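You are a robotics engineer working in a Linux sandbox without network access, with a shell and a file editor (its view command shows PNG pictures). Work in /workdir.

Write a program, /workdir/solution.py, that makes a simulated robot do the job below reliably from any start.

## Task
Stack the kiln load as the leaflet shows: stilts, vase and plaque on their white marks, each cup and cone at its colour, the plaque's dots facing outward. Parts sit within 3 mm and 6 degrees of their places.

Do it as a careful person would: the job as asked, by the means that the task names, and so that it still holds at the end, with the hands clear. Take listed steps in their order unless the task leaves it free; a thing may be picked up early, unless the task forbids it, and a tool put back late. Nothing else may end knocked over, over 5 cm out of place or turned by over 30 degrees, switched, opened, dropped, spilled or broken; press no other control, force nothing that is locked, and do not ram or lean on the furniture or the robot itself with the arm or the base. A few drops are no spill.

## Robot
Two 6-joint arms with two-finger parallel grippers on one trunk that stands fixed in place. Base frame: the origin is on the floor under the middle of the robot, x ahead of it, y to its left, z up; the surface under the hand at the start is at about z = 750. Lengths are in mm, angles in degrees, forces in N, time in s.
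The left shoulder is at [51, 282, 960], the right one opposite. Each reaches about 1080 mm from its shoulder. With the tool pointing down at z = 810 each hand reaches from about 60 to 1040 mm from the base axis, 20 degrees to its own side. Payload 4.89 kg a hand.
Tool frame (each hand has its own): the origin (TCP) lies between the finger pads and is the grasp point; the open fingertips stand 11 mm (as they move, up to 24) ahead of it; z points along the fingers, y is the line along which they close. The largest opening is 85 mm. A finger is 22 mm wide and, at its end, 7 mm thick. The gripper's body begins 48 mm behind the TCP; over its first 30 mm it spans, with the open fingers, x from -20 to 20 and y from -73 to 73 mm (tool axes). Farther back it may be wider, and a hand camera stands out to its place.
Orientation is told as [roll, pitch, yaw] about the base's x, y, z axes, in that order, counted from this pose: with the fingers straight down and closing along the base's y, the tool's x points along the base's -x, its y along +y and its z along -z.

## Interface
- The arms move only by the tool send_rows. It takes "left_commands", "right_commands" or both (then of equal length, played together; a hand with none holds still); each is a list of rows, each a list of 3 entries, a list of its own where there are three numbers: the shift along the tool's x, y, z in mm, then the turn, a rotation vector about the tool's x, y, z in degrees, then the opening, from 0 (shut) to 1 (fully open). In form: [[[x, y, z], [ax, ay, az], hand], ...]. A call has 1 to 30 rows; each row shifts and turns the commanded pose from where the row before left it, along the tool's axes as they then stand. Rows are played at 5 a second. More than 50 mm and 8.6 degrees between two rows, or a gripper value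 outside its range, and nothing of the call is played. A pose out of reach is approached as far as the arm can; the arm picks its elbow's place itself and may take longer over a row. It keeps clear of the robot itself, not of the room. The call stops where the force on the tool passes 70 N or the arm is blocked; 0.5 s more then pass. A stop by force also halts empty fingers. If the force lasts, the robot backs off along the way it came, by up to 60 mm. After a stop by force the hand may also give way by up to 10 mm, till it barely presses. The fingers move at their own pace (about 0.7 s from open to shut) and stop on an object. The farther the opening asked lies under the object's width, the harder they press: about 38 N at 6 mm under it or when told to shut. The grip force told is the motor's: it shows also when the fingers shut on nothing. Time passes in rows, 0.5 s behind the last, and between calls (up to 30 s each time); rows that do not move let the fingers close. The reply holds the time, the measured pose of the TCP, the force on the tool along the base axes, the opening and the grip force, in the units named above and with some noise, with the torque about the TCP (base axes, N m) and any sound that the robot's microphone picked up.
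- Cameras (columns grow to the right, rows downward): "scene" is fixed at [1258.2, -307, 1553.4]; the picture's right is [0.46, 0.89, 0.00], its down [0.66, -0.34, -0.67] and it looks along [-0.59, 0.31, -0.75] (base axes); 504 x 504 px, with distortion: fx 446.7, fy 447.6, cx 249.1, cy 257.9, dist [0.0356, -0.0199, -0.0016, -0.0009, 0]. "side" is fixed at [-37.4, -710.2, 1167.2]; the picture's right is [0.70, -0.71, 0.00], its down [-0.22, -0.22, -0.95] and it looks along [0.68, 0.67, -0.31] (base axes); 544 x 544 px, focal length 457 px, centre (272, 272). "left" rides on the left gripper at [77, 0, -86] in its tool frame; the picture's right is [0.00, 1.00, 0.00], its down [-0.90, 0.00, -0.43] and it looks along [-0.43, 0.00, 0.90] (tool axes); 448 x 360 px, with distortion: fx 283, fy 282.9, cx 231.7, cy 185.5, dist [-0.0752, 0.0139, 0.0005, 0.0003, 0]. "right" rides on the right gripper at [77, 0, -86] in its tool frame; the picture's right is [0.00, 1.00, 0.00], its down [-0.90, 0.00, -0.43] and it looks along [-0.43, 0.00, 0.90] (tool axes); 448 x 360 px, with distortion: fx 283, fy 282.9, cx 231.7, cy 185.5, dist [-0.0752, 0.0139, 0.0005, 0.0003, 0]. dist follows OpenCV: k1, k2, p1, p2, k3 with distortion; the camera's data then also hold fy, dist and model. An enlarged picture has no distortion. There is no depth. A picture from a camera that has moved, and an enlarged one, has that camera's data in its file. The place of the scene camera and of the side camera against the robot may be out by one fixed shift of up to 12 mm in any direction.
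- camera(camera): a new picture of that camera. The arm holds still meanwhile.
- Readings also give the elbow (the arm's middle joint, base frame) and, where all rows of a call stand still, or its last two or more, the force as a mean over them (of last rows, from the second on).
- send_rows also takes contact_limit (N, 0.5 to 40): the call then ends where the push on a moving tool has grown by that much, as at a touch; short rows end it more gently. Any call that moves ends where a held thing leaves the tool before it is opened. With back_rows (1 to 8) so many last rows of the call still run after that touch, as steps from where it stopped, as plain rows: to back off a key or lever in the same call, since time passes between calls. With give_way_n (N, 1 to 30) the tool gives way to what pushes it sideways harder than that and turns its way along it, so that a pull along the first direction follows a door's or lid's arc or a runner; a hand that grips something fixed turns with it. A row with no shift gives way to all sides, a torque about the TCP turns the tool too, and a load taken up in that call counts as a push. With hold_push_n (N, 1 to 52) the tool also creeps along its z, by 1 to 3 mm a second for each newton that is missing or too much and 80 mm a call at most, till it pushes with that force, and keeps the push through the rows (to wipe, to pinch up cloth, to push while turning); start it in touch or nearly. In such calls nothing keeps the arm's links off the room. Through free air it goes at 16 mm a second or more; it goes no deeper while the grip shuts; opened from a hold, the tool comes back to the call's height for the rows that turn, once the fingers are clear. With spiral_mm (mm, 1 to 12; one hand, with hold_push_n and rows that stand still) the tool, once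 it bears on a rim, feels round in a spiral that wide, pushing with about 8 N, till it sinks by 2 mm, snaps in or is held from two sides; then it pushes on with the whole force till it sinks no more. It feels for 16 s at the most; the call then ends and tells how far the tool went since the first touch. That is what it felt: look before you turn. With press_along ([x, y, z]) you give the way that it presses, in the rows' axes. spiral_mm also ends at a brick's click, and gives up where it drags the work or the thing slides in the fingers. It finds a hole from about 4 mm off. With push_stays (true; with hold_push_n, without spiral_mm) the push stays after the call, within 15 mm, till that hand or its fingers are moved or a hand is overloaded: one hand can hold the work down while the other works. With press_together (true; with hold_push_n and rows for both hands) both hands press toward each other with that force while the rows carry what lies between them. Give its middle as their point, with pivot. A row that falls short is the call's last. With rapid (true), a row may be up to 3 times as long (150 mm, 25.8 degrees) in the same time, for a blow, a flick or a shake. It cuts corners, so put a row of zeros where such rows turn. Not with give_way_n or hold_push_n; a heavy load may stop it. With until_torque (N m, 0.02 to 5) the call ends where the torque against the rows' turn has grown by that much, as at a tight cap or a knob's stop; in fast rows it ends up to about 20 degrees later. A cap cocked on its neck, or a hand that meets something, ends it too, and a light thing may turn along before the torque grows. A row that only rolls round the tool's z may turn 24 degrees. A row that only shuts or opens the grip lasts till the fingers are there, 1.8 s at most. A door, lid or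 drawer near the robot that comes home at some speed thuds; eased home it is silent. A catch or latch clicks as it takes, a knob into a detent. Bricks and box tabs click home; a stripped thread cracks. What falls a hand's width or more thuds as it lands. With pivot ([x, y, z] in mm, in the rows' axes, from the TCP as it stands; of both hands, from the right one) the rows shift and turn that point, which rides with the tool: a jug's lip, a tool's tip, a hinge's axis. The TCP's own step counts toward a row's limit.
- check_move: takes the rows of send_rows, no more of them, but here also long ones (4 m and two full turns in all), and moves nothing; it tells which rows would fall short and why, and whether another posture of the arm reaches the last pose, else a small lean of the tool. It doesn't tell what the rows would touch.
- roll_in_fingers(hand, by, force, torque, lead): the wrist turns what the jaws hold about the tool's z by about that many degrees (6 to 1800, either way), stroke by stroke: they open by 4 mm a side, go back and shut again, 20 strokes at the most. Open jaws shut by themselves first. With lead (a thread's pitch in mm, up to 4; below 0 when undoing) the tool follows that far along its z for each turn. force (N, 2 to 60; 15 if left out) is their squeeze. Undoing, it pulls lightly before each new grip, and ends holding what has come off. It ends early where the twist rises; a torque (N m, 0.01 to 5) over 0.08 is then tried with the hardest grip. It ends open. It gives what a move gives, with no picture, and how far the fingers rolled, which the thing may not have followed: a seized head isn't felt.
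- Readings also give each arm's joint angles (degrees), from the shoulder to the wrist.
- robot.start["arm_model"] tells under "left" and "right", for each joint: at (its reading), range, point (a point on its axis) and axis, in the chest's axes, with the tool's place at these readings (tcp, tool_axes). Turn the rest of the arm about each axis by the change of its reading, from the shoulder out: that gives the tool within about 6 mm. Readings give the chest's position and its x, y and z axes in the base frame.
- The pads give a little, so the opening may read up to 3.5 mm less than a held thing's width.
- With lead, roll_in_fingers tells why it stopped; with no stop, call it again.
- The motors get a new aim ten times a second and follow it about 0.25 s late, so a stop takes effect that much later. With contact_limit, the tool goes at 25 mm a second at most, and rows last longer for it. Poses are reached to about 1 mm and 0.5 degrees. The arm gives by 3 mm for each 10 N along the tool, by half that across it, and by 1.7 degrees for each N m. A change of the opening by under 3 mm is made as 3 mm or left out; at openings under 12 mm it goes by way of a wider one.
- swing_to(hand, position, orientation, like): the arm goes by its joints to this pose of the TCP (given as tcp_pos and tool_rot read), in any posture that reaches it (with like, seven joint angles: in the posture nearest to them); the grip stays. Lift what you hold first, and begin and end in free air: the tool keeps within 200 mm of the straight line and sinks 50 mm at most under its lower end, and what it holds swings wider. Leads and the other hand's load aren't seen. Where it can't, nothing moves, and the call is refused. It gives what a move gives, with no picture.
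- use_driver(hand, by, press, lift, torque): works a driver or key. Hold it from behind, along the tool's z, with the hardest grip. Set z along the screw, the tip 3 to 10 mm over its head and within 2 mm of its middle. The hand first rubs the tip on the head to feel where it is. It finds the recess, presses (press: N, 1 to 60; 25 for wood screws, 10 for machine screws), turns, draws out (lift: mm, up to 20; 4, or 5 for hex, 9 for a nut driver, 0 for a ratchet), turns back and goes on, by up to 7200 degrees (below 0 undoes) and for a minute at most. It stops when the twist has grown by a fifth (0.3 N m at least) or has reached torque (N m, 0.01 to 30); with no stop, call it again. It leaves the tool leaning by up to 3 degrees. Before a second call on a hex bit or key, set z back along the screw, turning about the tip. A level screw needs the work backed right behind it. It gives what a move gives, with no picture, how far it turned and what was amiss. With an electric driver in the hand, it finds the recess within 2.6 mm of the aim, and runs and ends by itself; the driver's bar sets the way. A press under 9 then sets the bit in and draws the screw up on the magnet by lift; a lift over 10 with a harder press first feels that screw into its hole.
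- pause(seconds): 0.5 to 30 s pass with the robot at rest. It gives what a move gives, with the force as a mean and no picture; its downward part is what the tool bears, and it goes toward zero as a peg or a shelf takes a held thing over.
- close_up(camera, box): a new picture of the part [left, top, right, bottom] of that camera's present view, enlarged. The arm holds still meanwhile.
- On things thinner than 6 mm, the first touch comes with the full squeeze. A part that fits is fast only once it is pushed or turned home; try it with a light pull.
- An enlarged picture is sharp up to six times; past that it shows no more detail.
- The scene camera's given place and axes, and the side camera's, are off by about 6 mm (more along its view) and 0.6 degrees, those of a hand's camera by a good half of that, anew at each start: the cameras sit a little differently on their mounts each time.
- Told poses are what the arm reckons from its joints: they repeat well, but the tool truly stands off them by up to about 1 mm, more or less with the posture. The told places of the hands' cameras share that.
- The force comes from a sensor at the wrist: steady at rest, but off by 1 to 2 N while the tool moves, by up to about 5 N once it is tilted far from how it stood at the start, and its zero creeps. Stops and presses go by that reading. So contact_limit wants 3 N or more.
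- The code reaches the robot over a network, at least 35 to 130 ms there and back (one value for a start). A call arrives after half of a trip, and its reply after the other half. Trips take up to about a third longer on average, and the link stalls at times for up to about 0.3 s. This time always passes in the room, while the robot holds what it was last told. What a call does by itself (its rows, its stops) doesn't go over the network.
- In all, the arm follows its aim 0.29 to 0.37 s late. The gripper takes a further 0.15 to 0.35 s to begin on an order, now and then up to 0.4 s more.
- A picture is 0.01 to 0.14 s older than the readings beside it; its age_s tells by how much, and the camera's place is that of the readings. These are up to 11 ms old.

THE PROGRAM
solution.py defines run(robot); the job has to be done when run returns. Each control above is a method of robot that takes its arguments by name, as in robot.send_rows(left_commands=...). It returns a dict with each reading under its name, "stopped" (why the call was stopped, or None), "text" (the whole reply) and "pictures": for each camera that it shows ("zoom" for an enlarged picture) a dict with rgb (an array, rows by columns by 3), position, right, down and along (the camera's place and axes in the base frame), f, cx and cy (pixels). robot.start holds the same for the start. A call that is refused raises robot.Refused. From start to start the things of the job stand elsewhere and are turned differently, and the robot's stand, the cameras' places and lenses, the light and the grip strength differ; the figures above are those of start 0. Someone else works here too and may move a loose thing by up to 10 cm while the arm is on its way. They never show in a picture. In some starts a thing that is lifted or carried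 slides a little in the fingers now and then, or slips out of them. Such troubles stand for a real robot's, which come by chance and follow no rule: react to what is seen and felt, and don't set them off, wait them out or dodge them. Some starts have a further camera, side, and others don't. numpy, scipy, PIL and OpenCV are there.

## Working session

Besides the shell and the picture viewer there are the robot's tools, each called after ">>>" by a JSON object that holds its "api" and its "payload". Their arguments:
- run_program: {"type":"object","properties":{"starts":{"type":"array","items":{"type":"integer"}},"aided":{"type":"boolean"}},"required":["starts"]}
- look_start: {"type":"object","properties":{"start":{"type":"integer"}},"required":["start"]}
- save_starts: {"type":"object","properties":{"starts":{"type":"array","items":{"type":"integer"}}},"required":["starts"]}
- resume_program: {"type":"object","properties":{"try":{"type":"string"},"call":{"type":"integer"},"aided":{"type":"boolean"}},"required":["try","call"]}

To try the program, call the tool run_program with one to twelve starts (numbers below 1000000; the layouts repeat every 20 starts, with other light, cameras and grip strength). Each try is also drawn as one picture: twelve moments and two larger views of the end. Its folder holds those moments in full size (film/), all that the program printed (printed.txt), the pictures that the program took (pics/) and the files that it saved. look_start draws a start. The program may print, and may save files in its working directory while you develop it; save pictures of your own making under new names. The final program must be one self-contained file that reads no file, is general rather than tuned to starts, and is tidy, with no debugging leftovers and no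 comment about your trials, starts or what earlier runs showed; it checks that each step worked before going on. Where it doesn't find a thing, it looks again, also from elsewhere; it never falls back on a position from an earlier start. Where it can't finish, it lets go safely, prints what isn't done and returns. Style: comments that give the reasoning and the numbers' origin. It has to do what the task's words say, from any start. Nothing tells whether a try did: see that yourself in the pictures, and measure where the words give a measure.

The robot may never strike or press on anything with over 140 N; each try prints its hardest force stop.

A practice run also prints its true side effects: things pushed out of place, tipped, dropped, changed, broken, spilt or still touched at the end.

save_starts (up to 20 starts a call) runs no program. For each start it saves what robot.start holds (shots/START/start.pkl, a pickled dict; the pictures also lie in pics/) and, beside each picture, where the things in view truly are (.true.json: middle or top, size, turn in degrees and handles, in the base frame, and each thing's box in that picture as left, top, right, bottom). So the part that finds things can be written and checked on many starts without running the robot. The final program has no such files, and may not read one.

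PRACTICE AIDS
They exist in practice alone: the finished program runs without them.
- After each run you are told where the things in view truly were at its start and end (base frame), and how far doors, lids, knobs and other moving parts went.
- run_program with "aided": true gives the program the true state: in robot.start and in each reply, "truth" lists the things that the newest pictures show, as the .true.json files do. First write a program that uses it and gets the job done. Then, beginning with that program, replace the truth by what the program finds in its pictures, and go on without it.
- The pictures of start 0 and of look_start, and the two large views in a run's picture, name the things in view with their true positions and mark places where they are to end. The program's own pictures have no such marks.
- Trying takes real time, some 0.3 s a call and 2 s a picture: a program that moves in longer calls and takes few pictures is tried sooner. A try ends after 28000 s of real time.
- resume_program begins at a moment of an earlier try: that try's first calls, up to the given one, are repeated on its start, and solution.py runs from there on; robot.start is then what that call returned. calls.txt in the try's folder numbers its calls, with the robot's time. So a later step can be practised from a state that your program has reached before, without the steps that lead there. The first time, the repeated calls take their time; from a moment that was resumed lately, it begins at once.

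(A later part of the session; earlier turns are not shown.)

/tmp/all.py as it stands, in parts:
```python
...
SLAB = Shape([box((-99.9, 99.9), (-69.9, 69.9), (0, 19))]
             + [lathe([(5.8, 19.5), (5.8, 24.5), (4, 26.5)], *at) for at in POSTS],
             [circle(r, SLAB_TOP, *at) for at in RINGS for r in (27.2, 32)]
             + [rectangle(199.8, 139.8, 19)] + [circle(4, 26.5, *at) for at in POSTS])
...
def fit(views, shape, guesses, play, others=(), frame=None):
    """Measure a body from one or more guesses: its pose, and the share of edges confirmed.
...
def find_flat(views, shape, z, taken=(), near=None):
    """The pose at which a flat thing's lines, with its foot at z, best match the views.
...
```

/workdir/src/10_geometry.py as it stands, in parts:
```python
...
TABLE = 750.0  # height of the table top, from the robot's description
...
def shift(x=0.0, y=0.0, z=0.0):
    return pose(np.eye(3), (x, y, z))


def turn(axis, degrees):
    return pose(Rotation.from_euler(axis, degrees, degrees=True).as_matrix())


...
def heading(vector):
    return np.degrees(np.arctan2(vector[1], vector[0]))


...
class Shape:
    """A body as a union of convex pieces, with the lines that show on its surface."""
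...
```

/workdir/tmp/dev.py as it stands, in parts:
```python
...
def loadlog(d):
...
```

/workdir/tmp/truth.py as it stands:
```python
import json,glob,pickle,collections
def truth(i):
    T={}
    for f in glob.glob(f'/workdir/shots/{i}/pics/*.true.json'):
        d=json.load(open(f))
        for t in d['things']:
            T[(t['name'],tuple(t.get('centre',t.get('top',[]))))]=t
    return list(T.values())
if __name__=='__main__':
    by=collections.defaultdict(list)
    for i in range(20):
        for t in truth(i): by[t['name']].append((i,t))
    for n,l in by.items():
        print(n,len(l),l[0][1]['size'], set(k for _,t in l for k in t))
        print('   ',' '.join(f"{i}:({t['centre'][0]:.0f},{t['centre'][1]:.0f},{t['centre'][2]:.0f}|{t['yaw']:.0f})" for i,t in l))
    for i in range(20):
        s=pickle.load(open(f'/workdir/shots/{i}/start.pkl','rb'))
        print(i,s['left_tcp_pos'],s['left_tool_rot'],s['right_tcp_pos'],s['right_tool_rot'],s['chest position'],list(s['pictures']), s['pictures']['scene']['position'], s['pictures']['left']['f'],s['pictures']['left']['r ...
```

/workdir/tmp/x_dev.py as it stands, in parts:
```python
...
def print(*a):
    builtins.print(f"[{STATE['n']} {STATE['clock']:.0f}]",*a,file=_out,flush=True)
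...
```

>>> {"api": "run_program", "payload": {"starts": [100,101,102,103,104,105,106,107,108,109,110,112]}}

```text
start 100: the program ran to its end; ended at 756 s after 402 calls; force stops 0; side effects: none; picture: runs/027_start100/film.png
truly, at the start (base frame, mm): tall kiln prop middle [533.0, 204.0, 801.0], turned -91.0 degrees; tall kiln prop middle [499.0, -78.0, 801.0], turned -7.0 degrees; tall kiln prop middle [574.0, 331.0, 801.0], turned 33.0 degrees; short kiln prop middle [841.0, 11.0, 793.0], turned 65.0 degrees; short kiln prop middle [518.0, -183.0, 793.0], turned -19.0 degrees; short kiln prop middle [480.0, -22.0, 793.0], turned 107.0 degrees; kiln stilt middle [543.0, 67.0, 759.0], turned 21.0 degrees; unfired pink cup middle [592.0, 403.0, 773.0], turned 108.0 degrees; kiln stilt middle [645.0, 233.0, 759.0], turned 106.0 degrees; unfired blue cup middle [759.0, 401.0, 773.0], turned -38.0 degrees; kiln shelf middle [810.0, 231.0, 776.0], turned -96.0 degrees; kiln cover middle [828.0, -263.0, 776.0], turned -87.0 degrees; unfired green vase middle [486.0, -255.0, 776.0], turned -177.0 degrees; cone plaque middle [652.0, -164.0, 758.0], turned -121.0 degrees; yellow witness cone middle [542.0, -332.0, 777.0], turned -129.0 degrees; pink witness cone middle [685.0, -273.0, 781.0], turned -88.0 degrees
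truly, at the end (base frame, mm): tall kiln prop middle [650.0, 79.0, 820.0], turned -106.0 degrees; tall kiln prop middle [752.0, 0.0, 820.0], turned 23.0 degrees; tall kiln prop middle [650.0, -80.0, 820.0], turned 48.0 degrees; short kiln prop middle [752.0, 0.0, 907.0], turned 50.0 degrees; short kiln prop middle [651.0, -80.0, 907.0], turned 11.0 degrees; short kiln prop middle [650.0, 79.0, 907.0], turned 122.0 degrees; kiln stilt middle [700.0, 43.0, 779.0], turned 30.0 degrees; unfired pink cup middle [699.0, 44.0, 811.0], turned 62.0 degrees; kiln stilt middle [700.0, -43.0, 779.0], turned 150.0 degrees; unfired blue cup middle [700.0, -43.0, 811.0], turned -68.0 degrees; kiln shelf middle [700.0, 0.0, 859.0], turned -90.0 degrees; kiln cover middle [700.0, 0.0, 938.0], turned -90.0 degrees; unfired green vase middle [732.0, 68.0, 890.0], turned -87.0 degrees; cone plaque middle [656.0, -1.0, 872.0], turned -89.0 degrees; yellow witness cone middle [656.0, 28.0, 897.0], turned -89.0 degrees; pink witness cone middle [653.0, 0.0, 897.0], turned 31.0 degrees
The load is stacked.

start 101: the program ran to its end; ended at 787 s after 407 calls; force stops 0; side effects: none; picture: runs/027_start101/film.png
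truly, at the start (base frame, mm): tall kiln prop middle [548.0, 297.0, 801.0], turned -35.0 degrees; tall kiln prop middle [524.0, 409.0, 801.0], turned -30.0 degrees; tall kiln prop middle [333.0, 435.0, 801.0], turned -167.0 degrees; short kiln prop middle [470.0, -332.0, 793.0], turned -2.0 degrees; short kiln prop middle [458.0, -97.0, 793.0], turned 42.0 degrees; short kiln prop middle [426.0, 63.0, 793.0], turned -54.0 degrees; kiln stilt middle [669.0, 258.0, 759.0], turned -140.0 degrees; unfired pink cup middle [437.0, 460.0, 773.0], turned 15.0 degrees; kiln stilt middle [491.0, 213.0, 759.0], turned 68.0 degrees; unfired blue cup middle [740.0, 540.0, 773.0], turned -11.0 degrees; kiln shelf middle [773.0, 329.0, 776.0], turned -88.0 degrees; kiln cover middle [740.0, -141.0, 776.0], turned -86.0 degrees; unfired green vase middle [650.0, -370.0, 776.0], turned 71.0 degrees; cone plaque middle [523.0, -73.0, 758.0], turned -71.0 degrees; yellow witness cone middle [726.0, -346.0, 777.0], turned 170.0 degrees; pink witness cone middle [600.0, -166.0, 781.0], turned -74.0 degrees
truly, at the end (base frame, mm): tall kiln prop middle [702.0, 99.0, 820.0], turned -35.0 degrees; tall kiln prop middle [601.0, 179.0, 820.0], turned -60.0 degrees; tall kiln prop middle [600.0, 20.0, 820.0], turned -179.0 degrees; short kiln prop middle [600.0, 20.0, 907.0], turned 43.0 degrees; short kiln prop middle [601.0, 180.0, 907.0], turned 93.0 degrees; short kiln prop middle [703.0, 100.0, 907.0], turned -39.0 degrees; kiln stilt middle [650.0, 143.0, 779.0], turned -90.0 degrees; unfired pink cup middle [650.0, 143.0, 811.0], turned -15.0 degrees; kiln stilt middle [649.0, 57.0, 779.0], turned 30.0 degrees; unfired blue cup middle [650.0, 57.0, 811.0], turned -26.0 degrees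; kiln shelf middle [650.0, 100.0, 859.0], turned -90.0 degrees; kiln cover middle [650.0, 99.0, 938.0], turned -90.0 degrees; unfired green vase middle [682.0, 168.0, 890.0], turned 109.0 degrees; cone plaque middle [604.0, 100.0, 872.0], turned -90.0 degrees; yellow witness cone middle [604.0, 130.0, 897.0], turned -88.0 degrees; pink witness cone middle [604.0, 101.0, 897.0], turned -90.0 degrees
The load is stacked.

start 102: the program ran to its end; ended at 743 s after 399 calls; force stops 0; side effects: none; picture: runs/027_start102/film.png
truly, at the start (base frame, mm): tall kiln prop middle [569.0, 116.0, 801.0], turned 17.0 degrees; tall kiln prop middle [515.0, -98.0, 801.0], turned -136.0 degrees; tall kiln prop middle [569.0, 171.0, 801.0], turned -147.0 degrees; short kiln prop middle [592.0, -370.0, 793.0], turned 161.0 degrees; short kiln prop middle [536.0, -253.0, 793.0], turned 126.0 degrees; short kiln prop middle [863.0, -407.0, 793.0], turned 68.0 degrees; kiln stilt middle [661.0, 197.0, 759.0], turned -53.0 degrees; unfired pink cup middle [465.0, 290.0, 773.0], turned 156.0 degrees; kiln stilt middle [631.0, 327.0, 759.0], turned -76.0 degrees; unfired blue cup middle [639.0, 411.0, 773.0], turned -180.0 degrees; kiln shelf middle [829.0, 274.0, 776.0], turned -95.0 degrees; kiln cover middle [816.0, -236.0, 776.0], turned -89.0 degrees; unfired green vase middle [497.0, -334.0, 776.0], turned -64.0 degrees; cone plaque middle [650.0, -173.0, 758.0], turned -90.0 degrees; yellow witness cone middle [736.0, -413.0, 777.0], turned -133.0 degrees; pink witness cone middle [584.0, -315.0, 777.0], turned -118.0 degrees
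truly, at the end (base frame, mm): tall kiln prop middle [753.0, 0.0, 820.0], turned 78.0 degrees; tall kiln prop middle [650.0, -80.0, 820.0], turned -135.0 degrees; tall kiln prop middle [651.0, 80.0, 820.0], turned -163.0 degrees; short kiln prop middle [650.0, 80.0, 907.0], turned -154.0 degrees; short kiln prop middle [752.0, 0.0, 907.0], turned 141.0 degrees; short kiln prop middle [650.0, -80.0, 907.0], turned 114.0 degrees; kiln stilt middle [700.0, 43.0, 779.0], turned -90.0 degrees; unfired pink cup middle [701.0, 43.0, 811.0], turned 141.0 degrees; kiln stilt middle [700.0, -43.0, 779.0], turned -90.0 degrees; unfired blue cup middle [700.0, -43.0, 811.0], turned 165.0 degrees; kiln shelf middle [700.0, 0.0, 859.0], turned -90.0 degrees; kiln cover middle [700.0, 0.0, 938.0], turned -90.0 degrees; unfired green vase middle [733.0, 68.0, 890.0], turned -33.0 degrees; cone plaque middle [655.0, 0.0, 872.0], turned -90.0 degrees; yellow witness cone middle [656.0, 29.0, 897.0], turned -91.0 degrees; pink witness cone middle [653.0, 1.0, 897.0], turned 30.0 degrees
The load is stacked.

start 103: the program ran to its end; ended at 747 s after 400 calls; force stops 0; side effects: none; picture: runs/027_start103/film.png
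truly, at the start (base frame, mm): tall kiln prop middle [593.0, -125.0, 801.0], turned -42.0 degrees; tall kiln prop middle [907.0, 90.0, 801.0], turned 47.0 degrees; tall kiln prop middle [674.0, 159.0, 801.0], turned -119.0 degrees; short kiln prop middle [653.0, -2.0, 793.0], turned -146.0 degrees; short kiln prop middle [972.0, -409.0, 793.0], turned -64.0 degrees; short kiln prop middle [792.0, -449.0, 793.0], turned 134.0 degrees; kiln stilt middle [754.0, 163.0, 759.0], turned 92.0 degrees; unfired pink cup middle [536.0, 262.0, 773.0], turned -18.0 degrees; kiln stilt middle [772.0, 236.0, 759.0], turned 10.0 degrees; unfired blue cup middle [704.0, 309.0, 773.0], turned -168.0 degrees; kiln shelf middle [914.0, 255.0, 776.0], turned -76.0 degrees; kiln cover middle [918.0, -236.0, 776.0], turned -86.0 degrees; unfired green vase middle [527.0, -274.0, 776.0], turned 9.0 degrees; cone plaque middle [765.0, -191.0, 758.0], turned 75.0 degrees; yellow witness cone middle [655.0, -413.0, 777.0], turned -130.0 degrees; pink witness cone middle [694.0, -139.0, 777.0], turned -9.0 degrees
truly, at the end (base frame, mm): tall kiln prop middle [751.0, -80.0, 820.0], turned -42.0 degrees; tall kiln prop middle [853.0, 0.0, 820.0], turned 47.0 degrees; tall kiln prop middle [750.0, 80.0, 820.0], turned -118.0 degrees; short kiln prop middle [853.0, 0.0, 907.0], turned -161.0 degrees; short kiln prop middle [750.0, -80.0, 907.0], turned -19.0 degrees; short kiln prop middle [751.0, 80.0, 907.0], turned -167.0 degrees; kiln stilt middle [800.0, 43.0, 779.0], turned 30.0 degrees; unfired pink cup middle [801.0, 43.0, 811.0], turned -33.0 degrees; kiln stilt middle [800.0, -43.0, 779.0], turned 30.0 degrees; unfired blue cup middle [800.0, -43.0, 811.0], turned 163.0 degrees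; kiln shelf middle [801.0, 0.0, 859.0], turned -90.0 degrees; kiln cover middle [801.0, -1.0, 938.0], turned -90.0 degrees; unfired green vase middle [833.0, 68.0, 890.0], turned 39.0 degrees; cone plaque middle [756.0, 0.0, 872.0], turned -90.0 degrees; yellow witness cone middle [756.0, 29.0, 897.0], turned -91.0 degrees; pink witness cone middle [753.0, 2.0, 897.0], turned 30.0 degrees
The load is stacked.

start 104: the program ran to its end; ended at 730 s after 407 calls; force stops 0; side effects: none; picture: runs/027_start104/film.png
truly, at the start (base frame, mm): tall kiln prop middle [756.0, -78.0, 801.0], turned 163.0 degrees; tall kiln prop middle [404.0, 146.0, 801.0], turned 180.0 degrees; tall kiln prop middle [455.0, 108.0, 801.0], turned 119.0 degrees; short kiln prop middle [557.0, -162.0, 793.0], turned 56.0 degrees; short kiln prop middle [534.0, 0.0, 793.0], turned 82.0 degrees; short kiln prop middle [402.0, 15.0, 793.0], turned 33.0 degrees; kiln stilt middle [620.0, 176.0, 759.0], turned 141.0 degrees; unfired pink cup middle [462.0, 336.0, 773.0], turned -52.0 degrees; kiln stilt middle [547.0, 217.0, 759.0], turned -179.0 degrees; unfired blue cup middle [640.0, 404.0, 773.0], turned 107.0 degrees; kiln shelf middle [780.0, 260.0, 776.0], turned -91.0 degrees; kiln cover middle [759.0, -277.0, 776.0], turned -93.0 degrees; unfired green vase middle [466.0, -396.0, 776.0], turned -138.0 degrees; cone plaque middle [640.0, -205.0, 758.0], turned -105.0 degrees; yellow witness cone middle [530.0, -450.0, 777.0], turned 69.0 degrees; pink witness cone middle [567.0, -313.0, 781.0], turned -89.0 degrees
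truly, at the end (base frame, mm): tall kiln prop middle [702.0, 0.0, 820.0], turned 149.0 degrees; tall kiln prop middle [600.0, -80.0, 820.0], turned 149.0 degrees; tall kiln prop middle [601.0, 80.0, 820.0], turned 118.0 degrees; short kiln prop middle [601.0, -80.0, 907.0], turned 86.0 degrees; short kiln prop middle [703.0, 0.0, 907.0], turned 67.0 degrees; short kiln prop middle [601.0, 81.0, 907.0], turned 18.0 degrees; kiln stilt middle [650.0, 43.0, 779.0], turned 150.0 degrees; unfired pink cup middle [650.0, 43.0, 811.0], turned -67.0 degrees; kiln stilt middle [650.0, -43.0, 779.0], turned 150.0 degrees; unfired blue cup middle [650.0, -43.0, 811.0], turned 76.0 degrees; kiln shelf middle [651.0, 0.0, 859.0], turned -90.0 degrees; kiln cover middle [651.0, 0.0, 938.0], turned -90.0 degrees; unfired green vase middle [683.0, 68.0, 890.0], turned -94.0 degrees; cone plaque middle [604.0, -1.0, 872.0], turned -89.0 degrees; yellow witness cone middle [601.0, 27.0, 897.0], turned 150.0 degrees; pink witness cone middle [601.0, -3.0, 897.0], turned 150.0 degrees
The load is stacked.

start 105: the program ran to its end; ended at 796 s after 425 calls; force stops 0; side effects: none; picture: runs/027_start105/film.png
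truly, at the start (base frame, mm): tall kiln prop middle [538.0, -83.0, 801.0], turned -144.0 degrees; tall kiln prop middle [739.0, 485.0, 801.0], turned 7.0 degrees; tall kiln prop middle [542.0, 99.0, 801.0], turned -4.0 degrees; short kiln prop middle [474.0, 123.0, 793.0], turned -95.0 degrees; short kiln prop middle [715.0, -299.0, 793.0], turned -2.0 degrees; short kiln prop middle [345.0, -7.0, 793.0], turned -2.0 degrees; kiln stilt middle [455.0, 201.0, 759.0], turned -156.0 degrees; unfired pink cup middle [492.0, 342.0, 773.0], turned 152.0 degrees; kiln stilt middle [610.0, 408.0, 759.0], turned 58.0 degrees; unfired blue cup middle [508.0, 502.0, 773.0], turned 42.0 degrees; kiln shelf middle [765.0, 329.0, 776.0], turned -89.0 degrees; kiln cover middle [770.0, -141.0, 776.0], turned -95.0 degrees; unfired green vase middle [539.0, -252.0, 776.0], turned -90.0 degrees; cone plaque middle [632.0, -107.0, 758.0], turned -107.0 degrees; yellow witness cone middle [586.0, -341.0, 777.0], turned -129.0 degrees; pink witness cone middle [465.0, -56.0, 777.0], turned -146.0 degrees
truly, at the end (base frame, mm): tall kiln prop middle [601.0, 180.0, 820.0], turned -129.0 degrees; tall kiln prop middle [600.0, 19.0, 820.0], turned 7.0 degrees; tall kiln prop middle [702.0, 100.0, 820.0], turned 11.0 degrees; short kiln prop middle [702.0, 99.0, 907.0], turned -94.0 degrees; short kiln prop middle [600.0, 20.0, 907.0], turned 43.0 degrees; short kiln prop middle [601.0, 180.0, 907.0], turned 13.0 degrees; kiln stilt middle [650.0, 143.0, 779.0], turned 150.0 degrees; unfired pink cup middle [650.0, 143.0, 811.0], turned 137.0 degrees; kiln stilt middle [650.0, 58.0, 779.0], turned 30.0 degrees; unfired blue cup middle [650.0, 57.0, 811.0], turned -3.0 degrees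; kiln shelf middle [650.0, 100.0, 859.0], turned -90.0 degrees; kiln cover middle [650.0, 99.0, 938.0], turned -90.0 degrees; unfired green vase middle [682.0, 167.0, 890.0], turned -60.0 degrees; cone plaque middle [604.0, 100.0, 872.0], turned -90.0 degrees; yellow witness cone middle [604.0, 130.0, 897.0], turned -90.0 degrees; pink witness cone middle [604.0, 100.0, 897.0], turned -90.0 degrees
The load is stacked.

start 106: the program ran to its end; ended at 969 s after 506 calls; force stops 0; side effects: none; picture: runs/027_start106/film.png
truly, at the start (base frame, mm): tall kiln prop middle [844.0, -33.0, 801.0], turned -55.0 degrees; tall kiln prop middle [439.0, 155.0, 801.0], turned -119.0 degrees; tall kiln prop middle [574.0, -163.0, 801.0], turned -103.0 degrees; short kiln prop middle [499.0, -17.0, 793.0], turned 120.0 degrees; short kiln prop middle [487.0, -322.0, 793.0], turned 175.0 degrees; short kiln prop middle [497.0, -127.0, 793.0], turned 12.0 degrees; kiln stilt middle [662.0, 154.0, 759.0], turned 106.0 degrees; unfired pink cup middle [493.0, 413.0, 773.0], turned -6.0 degrees; kiln stilt middle [548.0, 112.0, 759.0], turned 61.0 degrees; unfired blue cup middle [715.0, 416.0, 773.0], turned -3.0 degrees; kiln shelf middle [836.0, 261.0, 776.0], turned -92.0 degrees; kiln cover middle [806.0, -219.0, 776.0], turned -90.0 degrees; unfired green vase middle [746.0, -442.0, 776.0], turned -66.0 degrees; cone plaque middle [668.0, -163.0, 758.0], turned -84.0 degrees; yellow witness cone middle [739.0, -378.0, 777.0], turned -6.0 degrees; pink witness cone middle [623.0, -271.0, 777.0], turned -84.0 degrees
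truly, at the end (base frame, mm): tall kiln prop middle [752.0, -1.0, 820.0], turned -69.0 degrees; tall kiln prop middle [651.0, 80.0, 820.0], turned -119.0 degrees; tall kiln prop middle [651.0, -80.0, 820.0], turned -102.0 degrees; short kiln prop middle [752.0, 0.0, 907.0], turned 135.0 degrees; short kiln prop middle [651.0, -79.0, 907.0], turned -140.0 degrees; short kiln prop middle [651.0, 80.0, 907.0], turned 56.0 degrees; kiln stilt middle [700.0, 43.0, 779.0], turned 150.0 degrees; unfired pink cup middle [701.0, 42.0, 811.0], turned -36.0 degrees; kiln stilt middle [700.0, -43.0, 779.0], turned 29.0 degrees; unfired blue cup middle [700.0, -43.0, 811.0], turned -126.0 degrees; kiln shelf middle [700.0, 0.0, 859.0], turned -90.0 degrees; kiln cover middle [700.0, 1.0, 938.0], turned -90.0 degrees; unfired green vase middle [733.0, 68.0, 890.0], turned 9.0 degrees; cone plaque middle [655.0, 0.0, 872.0], turned -90.0 degrees; yellow witness cone middle [652.0, 32.0, 897.0], turned 31.0 degrees; pink witness cone middle [652.0, 2.0, 897.0], turned 31.0 degrees
Looking again, because the blue cup is not where it was.
The load is stacked.

start 107: the program ran to its end; ended at 743 s after 401 calls; force stops 0; side effects: none; picture: runs/027_start107/film.png
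truly, at the start (base frame, mm): tall kiln prop middle [855.0, 33.0, 801.0], turned -148.0 degrees; tall kiln prop middle [515.0, 91.0, 801.0], turned 53.0 degrees; tall kiln prop middle [513.0, 183.0, 801.0], turned -166.0 degrees; short kiln prop middle [530.0, -183.0, 793.0], turned -148.0 degrees; short kiln prop middle [569.0, 26.0, 793.0], turned 45.0 degrees; short kiln prop middle [503.0, -116.0, 793.0], turned 53.0 degrees; kiln stilt middle [686.0, 174.0, 759.0], turned 54.0 degrees; unfired pink cup middle [446.0, 419.0, 773.0], turned -34.0 degrees; kiln stilt middle [680.0, 256.0, 759.0], turned 157.0 degrees; unfired blue cup middle [601.0, 270.0, 773.0], turned 10.0 degrees; kiln shelf middle [805.0, 232.0, 776.0], turned -90.0 degrees; kiln cover middle [824.0, -235.0, 776.0], turned -90.0 degrees; unfired green vase middle [590.0, -290.0, 776.0], turned -154.0 degrees; cone plaque middle [688.0, -176.0, 758.0], turned -91.0 degrees; yellow witness cone middle [660.0, -447.0, 777.0], turned -8.0 degrees; pink witness cone middle [640.0, -208.0, 777.0], turned 32.0 degrees
truly, at the end (base frame, mm): tall kiln prop middle [752.0, 0.0, 820.0], turned -133.0 degrees; tall kiln prop middle [650.0, 79.0, 820.0], turned 53.0 degrees; tall kiln prop middle [650.0, -80.0, 820.0], turned -136.0 degrees; short kiln prop middle [650.0, -80.0, 907.0], turned -119.0 degrees; short kiln prop middle [753.0, 0.0, 907.0], turned 60.0 degrees; short kiln prop middle [651.0, 80.0, 907.0], turned 37.0 degrees; kiln stilt middle [700.0, 42.0, 779.0], turned 30.0 degrees; unfired pink cup middle [700.0, 42.0, 811.0], turned -65.0 degrees; kiln stilt middle [700.0, -43.0, 779.0], turned 150.0 degrees; unfired blue cup middle [700.0, -43.0, 811.0], turned -20.0 degrees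; kiln shelf middle [700.0, 0.0, 859.0], turned -90.0 degrees; kiln cover middle [700.0, 0.0, 938.0], turned -90.0 degrees; unfired green vase middle [732.0, 68.0, 890.0], turned -78.0 degrees; cone plaque middle [654.0, -1.0, 872.0], turned -90.0 degrees; yellow witness cone middle [651.0, 31.0, 897.0], turned 29.0 degrees; pink witness cone middle [654.0, -1.0, 897.0], turned -91.0 degrees
The load is stacked.

start 108: the program ran to its end; ended at 1072 s after 571 calls; force stops 0; side effects: none; picture: runs/027_start108/film.png
truly, at the start (base frame, mm): tall kiln prop middle [551.0, 257.0, 801.0], turned 143.0 degrees; tall kiln prop middle [475.0, -58.0, 801.0], turned -68.0 degrees; tall kiln prop middle [871.0, 55.0, 801.0], turned 29.0 degrees; short kiln prop middle [878.0, -74.0, 793.0], turned 102.0 degrees; short kiln prop middle [582.0, -193.0, 793.0], turned -10.0 degrees; short kiln prop middle [549.0, -330.0, 793.0], turned -39.0 degrees; kiln stilt middle [646.0, 149.0, 759.0], turned 80.0 degrees; unfired pink cup middle [504.0, 359.0, 773.0], turned -176.0 degrees; kiln stilt middle [702.0, 271.0, 759.0], turned 109.0 degrees; unfired blue cup middle [767.0, 400.0, 773.0], turned 105.0 degrees; kiln shelf middle [826.0, 223.0, 776.0], turned -95.0 degrees; kiln cover middle [823.0, -238.0, 776.0], turned -87.0 degrees; unfired green vase middle [722.0, -423.0, 776.0], turned 22.0 degrees; cone plaque middle [703.0, -204.0, 758.0], turned -92.0 degrees; yellow witness cone middle [719.0, -322.0, 777.0], turned 135.0 degrees; pink witness cone middle [657.0, -165.0, 777.0], turned -11.0 degrees
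truly, at the end (base frame, mm): tall kiln prop middle [750.0, 80.0, 821.0], turned 180.0 degrees; tall kiln prop middle [649.0, -1.0, 820.0], turned -26.0 degrees; tall kiln prop middle [750.0, -81.0, 820.0], turned 0.0 degrees; short kiln prop middle [878.0, -74.0, 793.0], turned 102.0 degrees; short kiln prop middle [582.0, -193.0, 793.0], turned -10.0 degrees; short kiln prop middle [549.0, -330.0, 793.0], turned -39.0 degrees; kiln stilt middle [701.0, -43.0, 779.0], turned 90.0 degrees; unfired pink cup middle [700.0, 43.0, 811.0], turned 153.0 degrees; kiln stilt middle [699.0, 43.0, 779.0], turned 90.0 degrees; unfired blue cup middle [701.0, -43.0, 811.0], turned 60.0 degrees; kiln shelf middle [700.0, -1.0, 860.0], turned 90.0 degrees; kiln cover middle [823.0, -238.0, 776.0], turned -87.0 degrees; unfired green vase middle [668.0, -69.0, 890.0], turned 52.0 degrees; cone plaque middle [746.0, -1.0, 872.0], turned 90.0 degrees; yellow witness cone middle [719.0, -322.0, 777.0], turned 135.0 degrees; pink witness cone middle [657.0, -165.0, 777.0], turned -11.0 degrees
Looking again, because the left arm was stopped: stopped in row 5 (left hand): the held thing left the tool; the commanded pose is now the measured one.
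Looking again, because the right arm fell short of a pose.
Looking again, because the right arm fell short of a pose.
Looking again, because the right arm fell short of a pose.
Looking again, because the right arm fell short of a pose.
Looking again, because the right arm fell short of a pose.
Looking again, because the right arm fell short of a pose.
Looking again, because the right arm fell short of a pose.
Looking again, because the right arm fell short of a pose.
Not in place: short prop, short prop, short prop, yellow cone, pink cone, green cone, cover.

start 109: the program ran to its end; ended at 734 s after 398 calls; force stops 0; side effects: none; picture: runs/027_start109/film.png
truly, at the start (base frame, mm): tall kiln prop middle [758.0, 406.0, 801.0], turned -107.0 degrees; tall kiln prop middle [893.0, 29.0, 801.0], turned 22.0 degrees; tall kiln prop middle [524.0, 303.0, 801.0], turned -143.0 degrees; short kiln prop middle [779.0, -445.0, 793.0], turned 103.0 degrees; short kiln prop middle [559.0, -193.0, 793.0], turned -41.0 degrees; short kiln prop middle [615.0, -15.0, 793.0], turned 66.0 degrees; kiln stilt middle [738.0, 153.0, 759.0], turned -25.0 degrees; unfired pink cup middle [660.0, 212.0, 773.0], turned -177.0 degrees; kiln stilt middle [748.0, 246.0, 759.0], turned -101.0 degrees; unfired blue cup middle [741.0, 336.0, 773.0], turned 59.0 degrees; kiln shelf middle [874.0, 271.0, 776.0], turned -85.0 degrees; kiln cover middle [866.0, -231.0, 776.0], turned -94.0 degrees; unfired green vase middle [620.0, -408.0, 776.0], turned -166.0 degrees; cone plaque middle [642.0, -179.0, 758.0], turned 157.0 degrees; yellow witness cone middle [868.0, -401.0, 777.0], turned 151.0 degrees; pink witness cone middle [660.0, -278.0, 777.0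], turned -3.0 degrees
truly, at the end (base frame, mm): tall kiln prop middle [701.0, -80.0, 820.0], turned -108.0 degrees; tall kiln prop middle [802.0, 0.0, 820.0], turned 36.0 degrees; tall kiln prop middle [701.0, 80.0, 820.0], turned -159.0 degrees; short kiln prop middle [701.0, -81.0, 907.0], turned 148.0 degrees; short kiln prop middle [701.0, 79.0, 907.0], turned 19.0 degrees; short kiln prop middle [802.0, -1.0, 907.0], turned 80.0 degrees; kiln stilt middle [750.0, 42.0, 779.0], turned -90.0 degrees; unfired pink cup middle [750.0, 43.0, 811.0], turned 168.0 degrees; kiln stilt middle [749.0, -43.0, 779.0], turned 150.0 degrees; unfired blue cup middle [750.0, -43.0, 811.0], turned -2.0 degrees; kiln shelf middle [751.0, -1.0, 859.0], turned -90.0 degrees; kiln cover middle [751.0, -1.0, 938.0], turned -90.0 degrees; unfired green vase middle [782.0, 68.0, 890.0], turned -121.0 degrees; cone plaque middle [705.0, -1.0, 872.0], turned -89.0 degrees; yellow witness cone middle [702.0, 26.0, 897.0], turned 150.0 degrees; pink witness cone middle [703.0, 1.0, 897.0], turned 31.0 degrees
The load is stacked.

start 110: the program ran to its end; ended at 992 s after 505 calls; force stops 0; side effects: none; picture: runs/027_start110/film.png
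truly, at the start (base frame, mm): tall kiln prop middle [552.0, 203.0, 801.0], turned -147.0 degrees; tall kiln prop middle [805.0, 152.0, 801.0], turned 129.0 degrees; tall kiln prop middle [640.0, 452.0, 801.0], turned 57.0 degrees; short kiln prop middle [555.0, -318.0, 793.0], turned 5.0 degrees; short kiln prop middle [477.0, 11.0, 793.0], turned -84.0 degrees; short kiln prop middle [498.0, -157.0, 793.0], turned 144.0 degrees; kiln stilt middle [669.0, 274.0, 759.0], turned 87.0 degrees; unfired pink cup middle [409.0, 388.0, 773.0], turned -22.0 degrees; kiln stilt middle [577.0, 354.0, 759.0], turned 98.0 degrees; unfired blue cup middle [760.0, 557.0, 773.0], turned 80.0 degrees; kiln shelf middle [832.0, 324.0, 776.0], turned -86.0 degrees; kiln cover middle [805.0, -135.0, 776.0], turned -90.0 degrees; unfired green vase middle [559.0, -227.0, 776.0], turned -63.0 degrees; cone plaque middle [557.0, 32.0, 758.0], turned 2.0 degrees; yellow witness cone middle [611.0, -298.0, 777.0], turned -166.0 degrees; pink witness cone middle [713.0, -170.0, 754.0], turned -141.0 degrees
truly, at the end (base frame, mm): tall kiln prop middle [651.0, 180.0, 820.0], turned -162.0 degrees; tall kiln prop middle [752.0, 100.0, 820.0], turned 129.0 degrees; tall kiln prop middle [651.0, 20.0, 820.0], turned 57.0 degrees; short kiln prop middle [650.0, 21.0, 907.0], turned 50.0 degrees; short kiln prop middle [752.0, 100.0, 907.0], turned -70.0 degrees; short kiln prop middle [651.0, 180.0, 907.0], turned 128.0 degrees; kiln stilt middle [701.0, 143.0, 779.0], turned 30.0 degrees; unfired pink cup middle [701.0, 143.0, 811.0], turned -52.0 degrees; kiln stilt middle [700.0, 57.0, 779.0], turned 30.0 degrees; unfired blue cup middle [700.0, 57.0, 811.0], turned 5.0 degrees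; kiln shelf middle [701.0, 100.0, 859.0], turned -90.0 degrees; kiln cover middle [700.0, 100.0, 938.0], turned -90.0 degrees; unfired green vase middle [733.0, 167.0, 890.0], turned -20.0 degrees; cone plaque middle [655.0, 100.0, 872.0], turned -90.0 degrees; yellow witness cone middle [655.0, 130.0, 897.0], turned -89.0 degrees; pink witness cone middle [651.0, 98.0, 897.0], turned 150.0 degrees
Looking again, because the right arm was stopped: stopped in row 10 (right hand): the held thing left the tool; the commanded pose is now the measured one.
The load is stacked.

start 112: the program ran to its end; ended at 867 s after 449 calls; force stops 0; side effects: none; picture: runs/027_start112/film.png
truly, at the start (base frame, mm): tall kiln prop middle [855.0, 368.0, 801.0], turned -174.0 degrees; tall kiln prop middle [573.0, -62.0, 801.0], turned 114.0 degrees; tall kiln prop middle [580.0, 67.0, 801.0], turned -26.0 degrees; short kiln prop middle [823.0, 1.0, 793.0], turned 80.0 degrees; short kiln prop middle [779.0, -472.0, 793.0], turned 99.0 degrees; short kiln prop middle [627.0, -168.0, 793.0], turned 118.0 degrees; kiln stilt middle [649.0, 177.0, 759.0], turned -9.0 degrees; unfired pink cup middle [422.0, 264.0, 773.0], turned 43.0 degrees; kiln stilt middle [573.0, 155.0, 759.0], turned -173.0 degrees; unfired blue cup middle [534.0, 319.0, 773.0], turned 111.0 degrees; kiln shelf middle [829.0, 226.0, 776.0], turned -96.0 degrees; kiln cover middle [829.0, -219.0, 776.0], turned -87.0 degrees; unfired green vase middle [607.0, -394.0, 776.0], turned -81.0 degrees; cone plaque middle [704.0, -177.0, 758.0], turned -66.0 degrees; yellow witness cone middle [729.0, -393.0, 777.0], turned -1.0 degrees; pink witness cone middle [733.0, -271.0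, 754.0], turned -87.0 degrees
truly, at the end (base frame, mm): tall kiln prop middle [650.0, -79.0, 820.0], turned -160.0 degrees; tall kiln prop middle [650.0, 80.0, 820.0], turned 129.0 degrees; tall kiln prop middle [751.0, 0.0, 820.0], turned -11.0 degrees; short kiln prop middle [752.0, -1.0, 907.0], turned 65.0 degrees; short kiln prop middle [650.0, -80.0, 907.0], turned 159.0 degrees; short kiln prop middle [651.0, 80.0, 907.0], turned 132.0 degrees; kiln stilt middle [700.0, 43.0, 779.0], turned 30.0 degrees; unfired pink cup middle [700.0, 43.0, 811.0], turned 28.0 degrees; kiln stilt middle [700.0, -44.0, 779.0], turned 150.0 degrees; unfired blue cup middle [701.0, -44.0, 811.0], turned 81.0 degrees; kiln shelf middle [700.0, 0.0, 859.0], turned -90.0 degrees; kiln cover middle [700.0, 0.0, 938.0], turned -90.0 degrees; unfired green vase middle [733.0, 67.0, 890.0], turned -35.0 degrees; cone plaque middle [655.0, -1.0, 872.0], turned -90.0 degrees; yellow witness cone middle [651.0, 31.0, 897.0], turned 30.0 degrees; pink witness cone middle [655.0, -1.0, 897.0], turned -91.0 degrees
The load is stacked.
```

View /workdir/runs/027_start108/film.png

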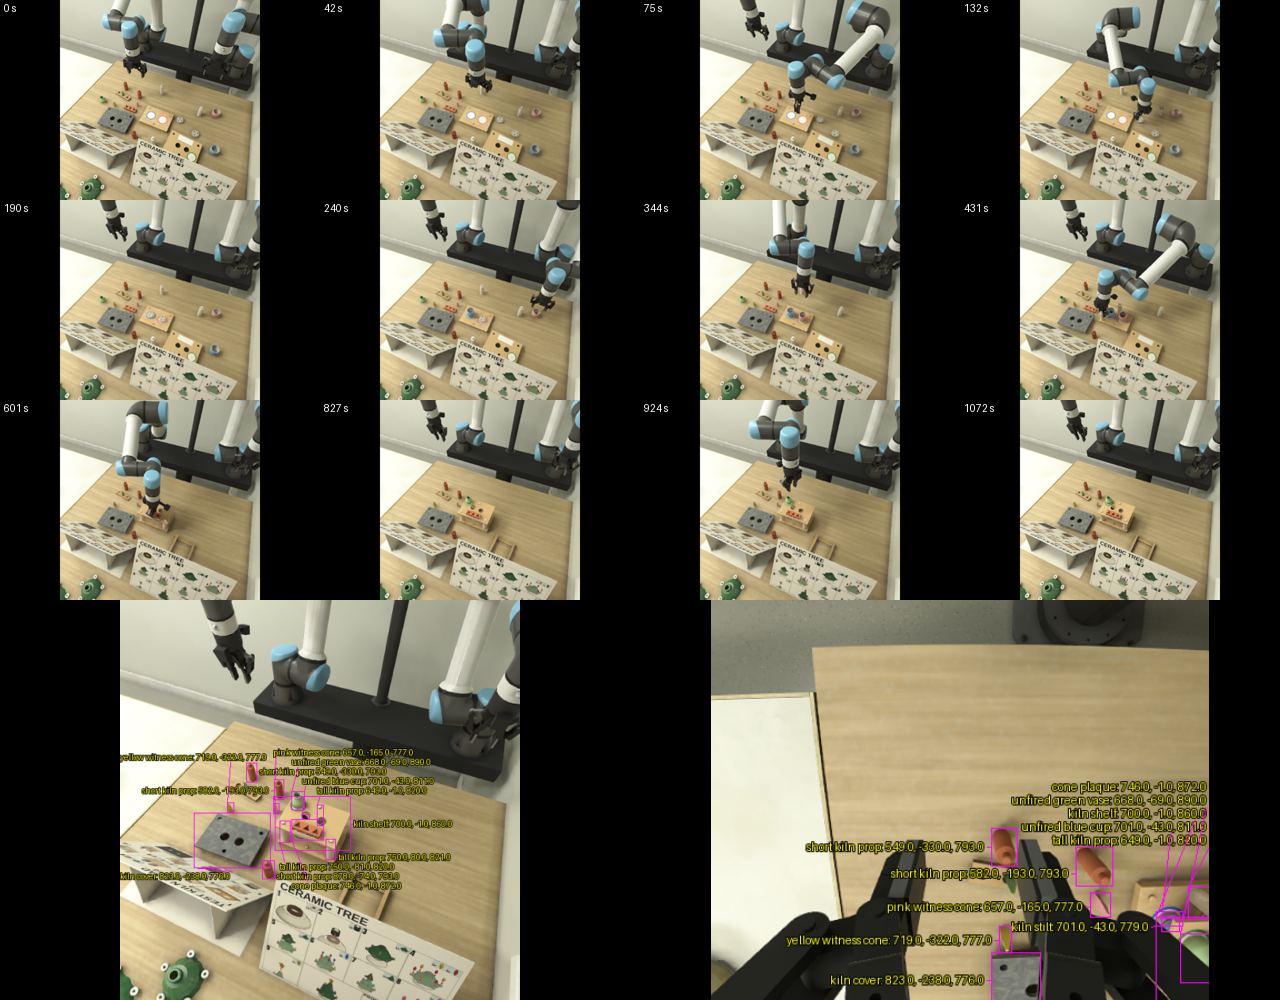

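```bash
cd /workdir && ls runs/027_start108/pics | head -70 | tr '\n' ' '; cat runs/027_start108/pics/$(ls runs/027_start108/pics | grep json | sed -n 20p); cat tmp/st.py; cat tmp/s.py; head -40 runs/027_start108/calls.txt | tr '\n' ';'
```

```text
000_left.json 000_left.png 000_right.json 000_right.png 000_scene.json 000_scene.png 000_side.json 000_side.png 004_zoom.json 004_zoom.png 006_zoom.json 006_zoom.png 008_zoom.json 008_zoom.png 011_zoom.json 011_zoom.png 013_zoom.json 013_zoom.png 015_zoom.json 015_zoom.png 019_zoom.json 019_zoom.png 021_zoom.json 021_zoom.png 024_zoom.json 024_zoom.png 026_zoom.json 026_zoom.png 029_zoom.json 029_zoom.png 031_zoom.json 031_zoom.png 034_zoom.json 034_zoom.png 036_zoom.json 036_zoom.png 039_zoom.json 039_zoom.png 041_zoom.json 041_zoom.png 044_zoom.json 044_zoom.png 046_zoom.json 046_zoom.png 050_zoom.json 050_zoom.png 053_zoom.json 053_zoom.png 055_zoom.json 055_zoom.png 058_zoom.json 058_zoom.png 060_zoom.json 060_zoom.png 063_zoom.json 063_zoom.png 066_zoom.json 066_zoom.png 068_zoom.json 068_zoom.png 071_zoom.json 071_zoom.png 075_zoom.json 075_zoom.png 078_zoom.json 078_zoom.png 082_zoom.json 082_zoom.png 085_zoom.json 085_zoom.png {"position": [586.1, -0.3, 998.0], "right": [0.0006, 1.0, 0.0005], "down": [0.9002, -0.0008, 0.4353], "along": [0.4353, 0.0002, -0.9002], "f": 428.8, "cx": 221.1, "cy": 195.3, "age_s": 0.056}from dev import *
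class FakeRobot:
    def __init__(s,n): s.start=pickle.load(open(f'/workdir/shots/{n%20}/start.pkl','rb'))
def job_from(bodies,n,room=(1000,700)):
    job=Job(FakeRobot(n)); T=job.table; T.room=room
    for name,at in bodies:
        sh=globals()[name] if isinstance(name,str) else name
        if sh is STAND: continue
        p=next(p for p in (T.slab,T.rack,*T.parts) if p.shape is sh and p.at is None); p.at=at
        if sh in PLATES and abs(at[2,3]-772)<3: p.home=at
    return job
# usage: s.py run n... : raw views
from dev import *
V,c=loadlog(sys.argv[1]); ims=[]
for n in map(int,sys.argv[2:]):
    v=min(V,key=lambda v:abs(v.e['n']-n)); im=np.uint8(v.rgb[:,:,::-1]).copy(); cv2.putText(im,f"{v.e['n']} {v.tag}",(5,20),0,0.6,(0,0,255),2); ims.append(im)
pack(ims,'/workdir/tmp/o.png')
1 3.6 s send_rows;2 6.5 s send_rows;3 6.6 s close_up;4 8.9 s send_rows;5 9.0 s close_up;6 11.3 s send_rows;7 11.4 s close_up;8 14.1 s send_rows;9 14.2 s close_up;10 16.6 s send_rows;11 16.6 s close_up;12 18.9 s send_rows;13 19.0 s close_up;14 21.9 s send_rows;15 23.2 s send_rows;16 23.3 s close_up;17 25.6 s send_rows;18 25.7 s close_up;19 28.0 s send_rows;20 28.1 s close_up;21 30.9 s send_rows;22 30.9 s close_up;23 33.3 s send_rows;24 33.3 s close_up;25 35.7 s send_rows;26 35.7 s close_up;27 42.4 s send_rows;28 42.5 s close_up;29 46.9 s send_rows;30 46.9 s close_up;31 50.3 s send_rows;32 50.3 s close_up;33 53.7 s send_rows;34 53.8 s close_up;35 57.1 s send_rows;36 57.2 s close_up;37 60.6 s send_rows;38 60.6 s close_up;39 66.8 s send_rows;40 70.9 s send_rows;
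```

```bash
cd /workdir/tmp && cat dev.py | head -50; cat > pg.py <<'EOF'
from dev import *
import glob,json
from PIL import Image
PEGS=Shape(SLAB.pieces[1:],SLAB.lines[-3:])
def both(views,slab):
    return [fit(views,PEGS,slab@turn('z',y),(1,1,0,0,0,0))[1] for y in (0,180)]+[fit(views,SLAB,slab@turn('z',y),(1,1,0,0,0,0))[1] for y in (0,180)]
for d in sorted(glob.glob('/workdir/runs/02[2-6]_start*')):
    try: V,c=loadlog(d.split('/')[-1])
    except Exception as e: print(d,e); continue
    wide=V[:12]; close=V[12:24]
    at,score=find_flat(wide,SLAB,TABLE)
    s=shift(*(np.round(at[:2,3]/50)*50),750)@turn('z',-90)
    s,_=fit(close,SLAB,s,(3,3,0,0,0,1))
    print(d.split('/')[-1],round(heading(at[:3,0])),np.round(both(close,s),2),flush=True)
EOF
timeout 570 python3 pg.py
```

```text
import sys,glob,re,time,pickle; sys.path.insert(0,'/workdir/tmp')
from io0 import load, pack, plane
from truth import truth
for _f in sorted(glob.glob('/workdir/src/[0-9]*.py')): exec(compile(open(_f).read(),_f,'exec'))
debug=print
np.set_printoptions(precision=2,suppress=True,linewidth=160)
class Cam:
    def __init__(s): s.mount=np.eye(4); s.wood=(0.14,0.3); s.offset=np.eye(4); s.told_mount=NOM; s.reading=None
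_s=pickle.load(open('/workdir/shots/0/start.pkl','rb'))
NOM=np.array([[0,-0.9031,-0.4294,77],[1,0,0,0],[0,-0.4294,0.9031,-86],[0,0,0,1.]])
def mkview(f,cam,opening=85):
    p=load(f)
    if 'dist' in p:
        K=np.array([[p['f'],0,p['cx']],[0,p['fy'],p['cy']],[0,0,1]]); K2=K.copy(); K2[1,1]=p['f']
        p['rgb']=cv2.undistort(p['rgb'],K,p['dist'],None,K2)
    return View(p,cam,opening)
def survey(s,run='006'):
    cams={'left':Cam(),'right':Cam()}; V=[]
    for f in sorted(glob.glob(f'/workdir/runs/{run}_start{s}/pics/*t.png')):
        if '/000_' in f: continue
        V.append(mkview(f,cams['left' if 'left' in f else 'right']))
    for c in cams.values(): c.wood=commonest_chroma([v for v in V if v.camera is c])
    return V
def draw(view,bodies,scale=1,hand=False,others=()):
    im=cv2.resize(np.uint8(view.rgb[:,:,::-1]),None,fx=scale,fy=scale,interpolation=cv2.INTER_CUBIC)
    for shape,at in bodies:
        e=Edges(view,shape,at,others,1)
        if not len(e.points): continue
        off,w=e.nearest(1.5)
        for p,o,ww in zip(e.pixels,off,w):
            cv2.circle(im,np.int32(((p+0.5)*scale-0.5)*16),14,(0,255,0) if ww>0.4 and abs(o)<1.5 else (0,0,255),-1,cv2.LINE_AA,4)
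    if hand:
        for l in view.outline(view.hand,view.tool):
            cv2.polylines(im,[np.int32(view.project(moved(view.tool,l))*scale)],True,(255,255,0),1)
    return im
def show(at): return f"({at[0,3]:.2f},{at[1,3]:.2f},{at[2,3]:.2f}|{heading(at[:3,0]):.1f} lean {lean(at):.1f})"
def loadlog(d):
    cams={'left':Cam(),'right':Cam()}; V=[]
    for e in pickle.load(open(f'/workdir/runs/{d}/log.pkl','rb')):
        t=e['told']; p=dict(rgb=e['rgb'],f=e['f'],cx=e['c'][0],cy=e['c'][1],right=t[:3,0],down=t[:3,1],along=t[:3,2],position=t[:3,3])
        v=View(p,cams[e['side']],e['opening']); v.tag=e['tag']; v.side=e['side']; v.e=e; V.append(v)
        for k in ('mount','offset','told_mount','wood'):
            if k in e: setattr(cams[e['side']],k,e[k])
    return V,cams
022_start1 -88 [0.59 0.1  0.92 0.88]
022_start10 -92 [0.55 0.1  0.93 0.89]
022_start12 -88 [0.59 0.12 0.93 0.89]
022_start3 -88 [0.61 0.1  0.93 0.89]
022_start4 -88 [0.57 0.11 0.92 0.88]
022_start5 -92 [0.52 0.09 0.9  0.86]
022_start6 -88 [0.56 0.1  0.93 0.89]
022_start8 -88 [0.57 0.1  0.93 0.89]
023_start11 -92 [0.55 0.1  0.92 0.87]
023_start14 -88 [0.63 0.13 0.94 0.89]
023_start15 -92 [0.55 0.11 0.91 0.87]
023_start16 -92 [0.49 0.1  0.92 0.89]
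023_start17 -92 [0.53 0.09 0.92 0.88]
023_start18 -92 [0.6  0.11 0.93 0.89]
023_start19 -88 [0.63 0.13 0.94 0.89]
023_start4 -92 [0.57 0.11 0.93 0.89]
023_start9 -88 [0.58 0.09 0.93 0.89]
024_start0 -92 [0.56 0.12 0.93 0.89]
024_start13 -92 [0.57 0.09 0.93 0.89]
024_start15 -92 [0.55 0.11 0.91 0.87]
024_start16 -92 [0.49 0.1  0.91 0.88]
024_start19 -88 [0.64 0.12 0.94 0.89]
024_start2 -92 [0.61 0.09 0.92 0.87]
024_start7 -92 [0.51 0.09 0.92 0.88]
025_start1 -92 [0.58 0.1  0.92 0.88]
025_start13 -92 [0.57 0.09 0.93 0.89]
025_start15 -92 [0.55 0.11 0.9  0.86]
025_start16 -92 [0.48 0.11 0.92 0.88]
025_start19 -88 [0.62 0.13 0.94 0.9 ]
025_start3 -88 [0.61 0.11 0.94 0.89]
025_start4 -92 [0.57 0.11 0.92 0.88]
025_start5 -88 [0.51 0.09 0.91 0.87]
026_start15 -92 [0.55 0.1  0.91 0.87]
026_start16 -92 [0.49 0.11 0.91 0.87]
026_start19 -88 [0.62 0.13 0.94 0.89]
026_start35 -92 [0.58 0.12 0.93 0.89]
026_start36 -92 [0.58 0.1  0.93 0.88]
026_start39 -88 [0.63 0.13 0.94 0.89]
```

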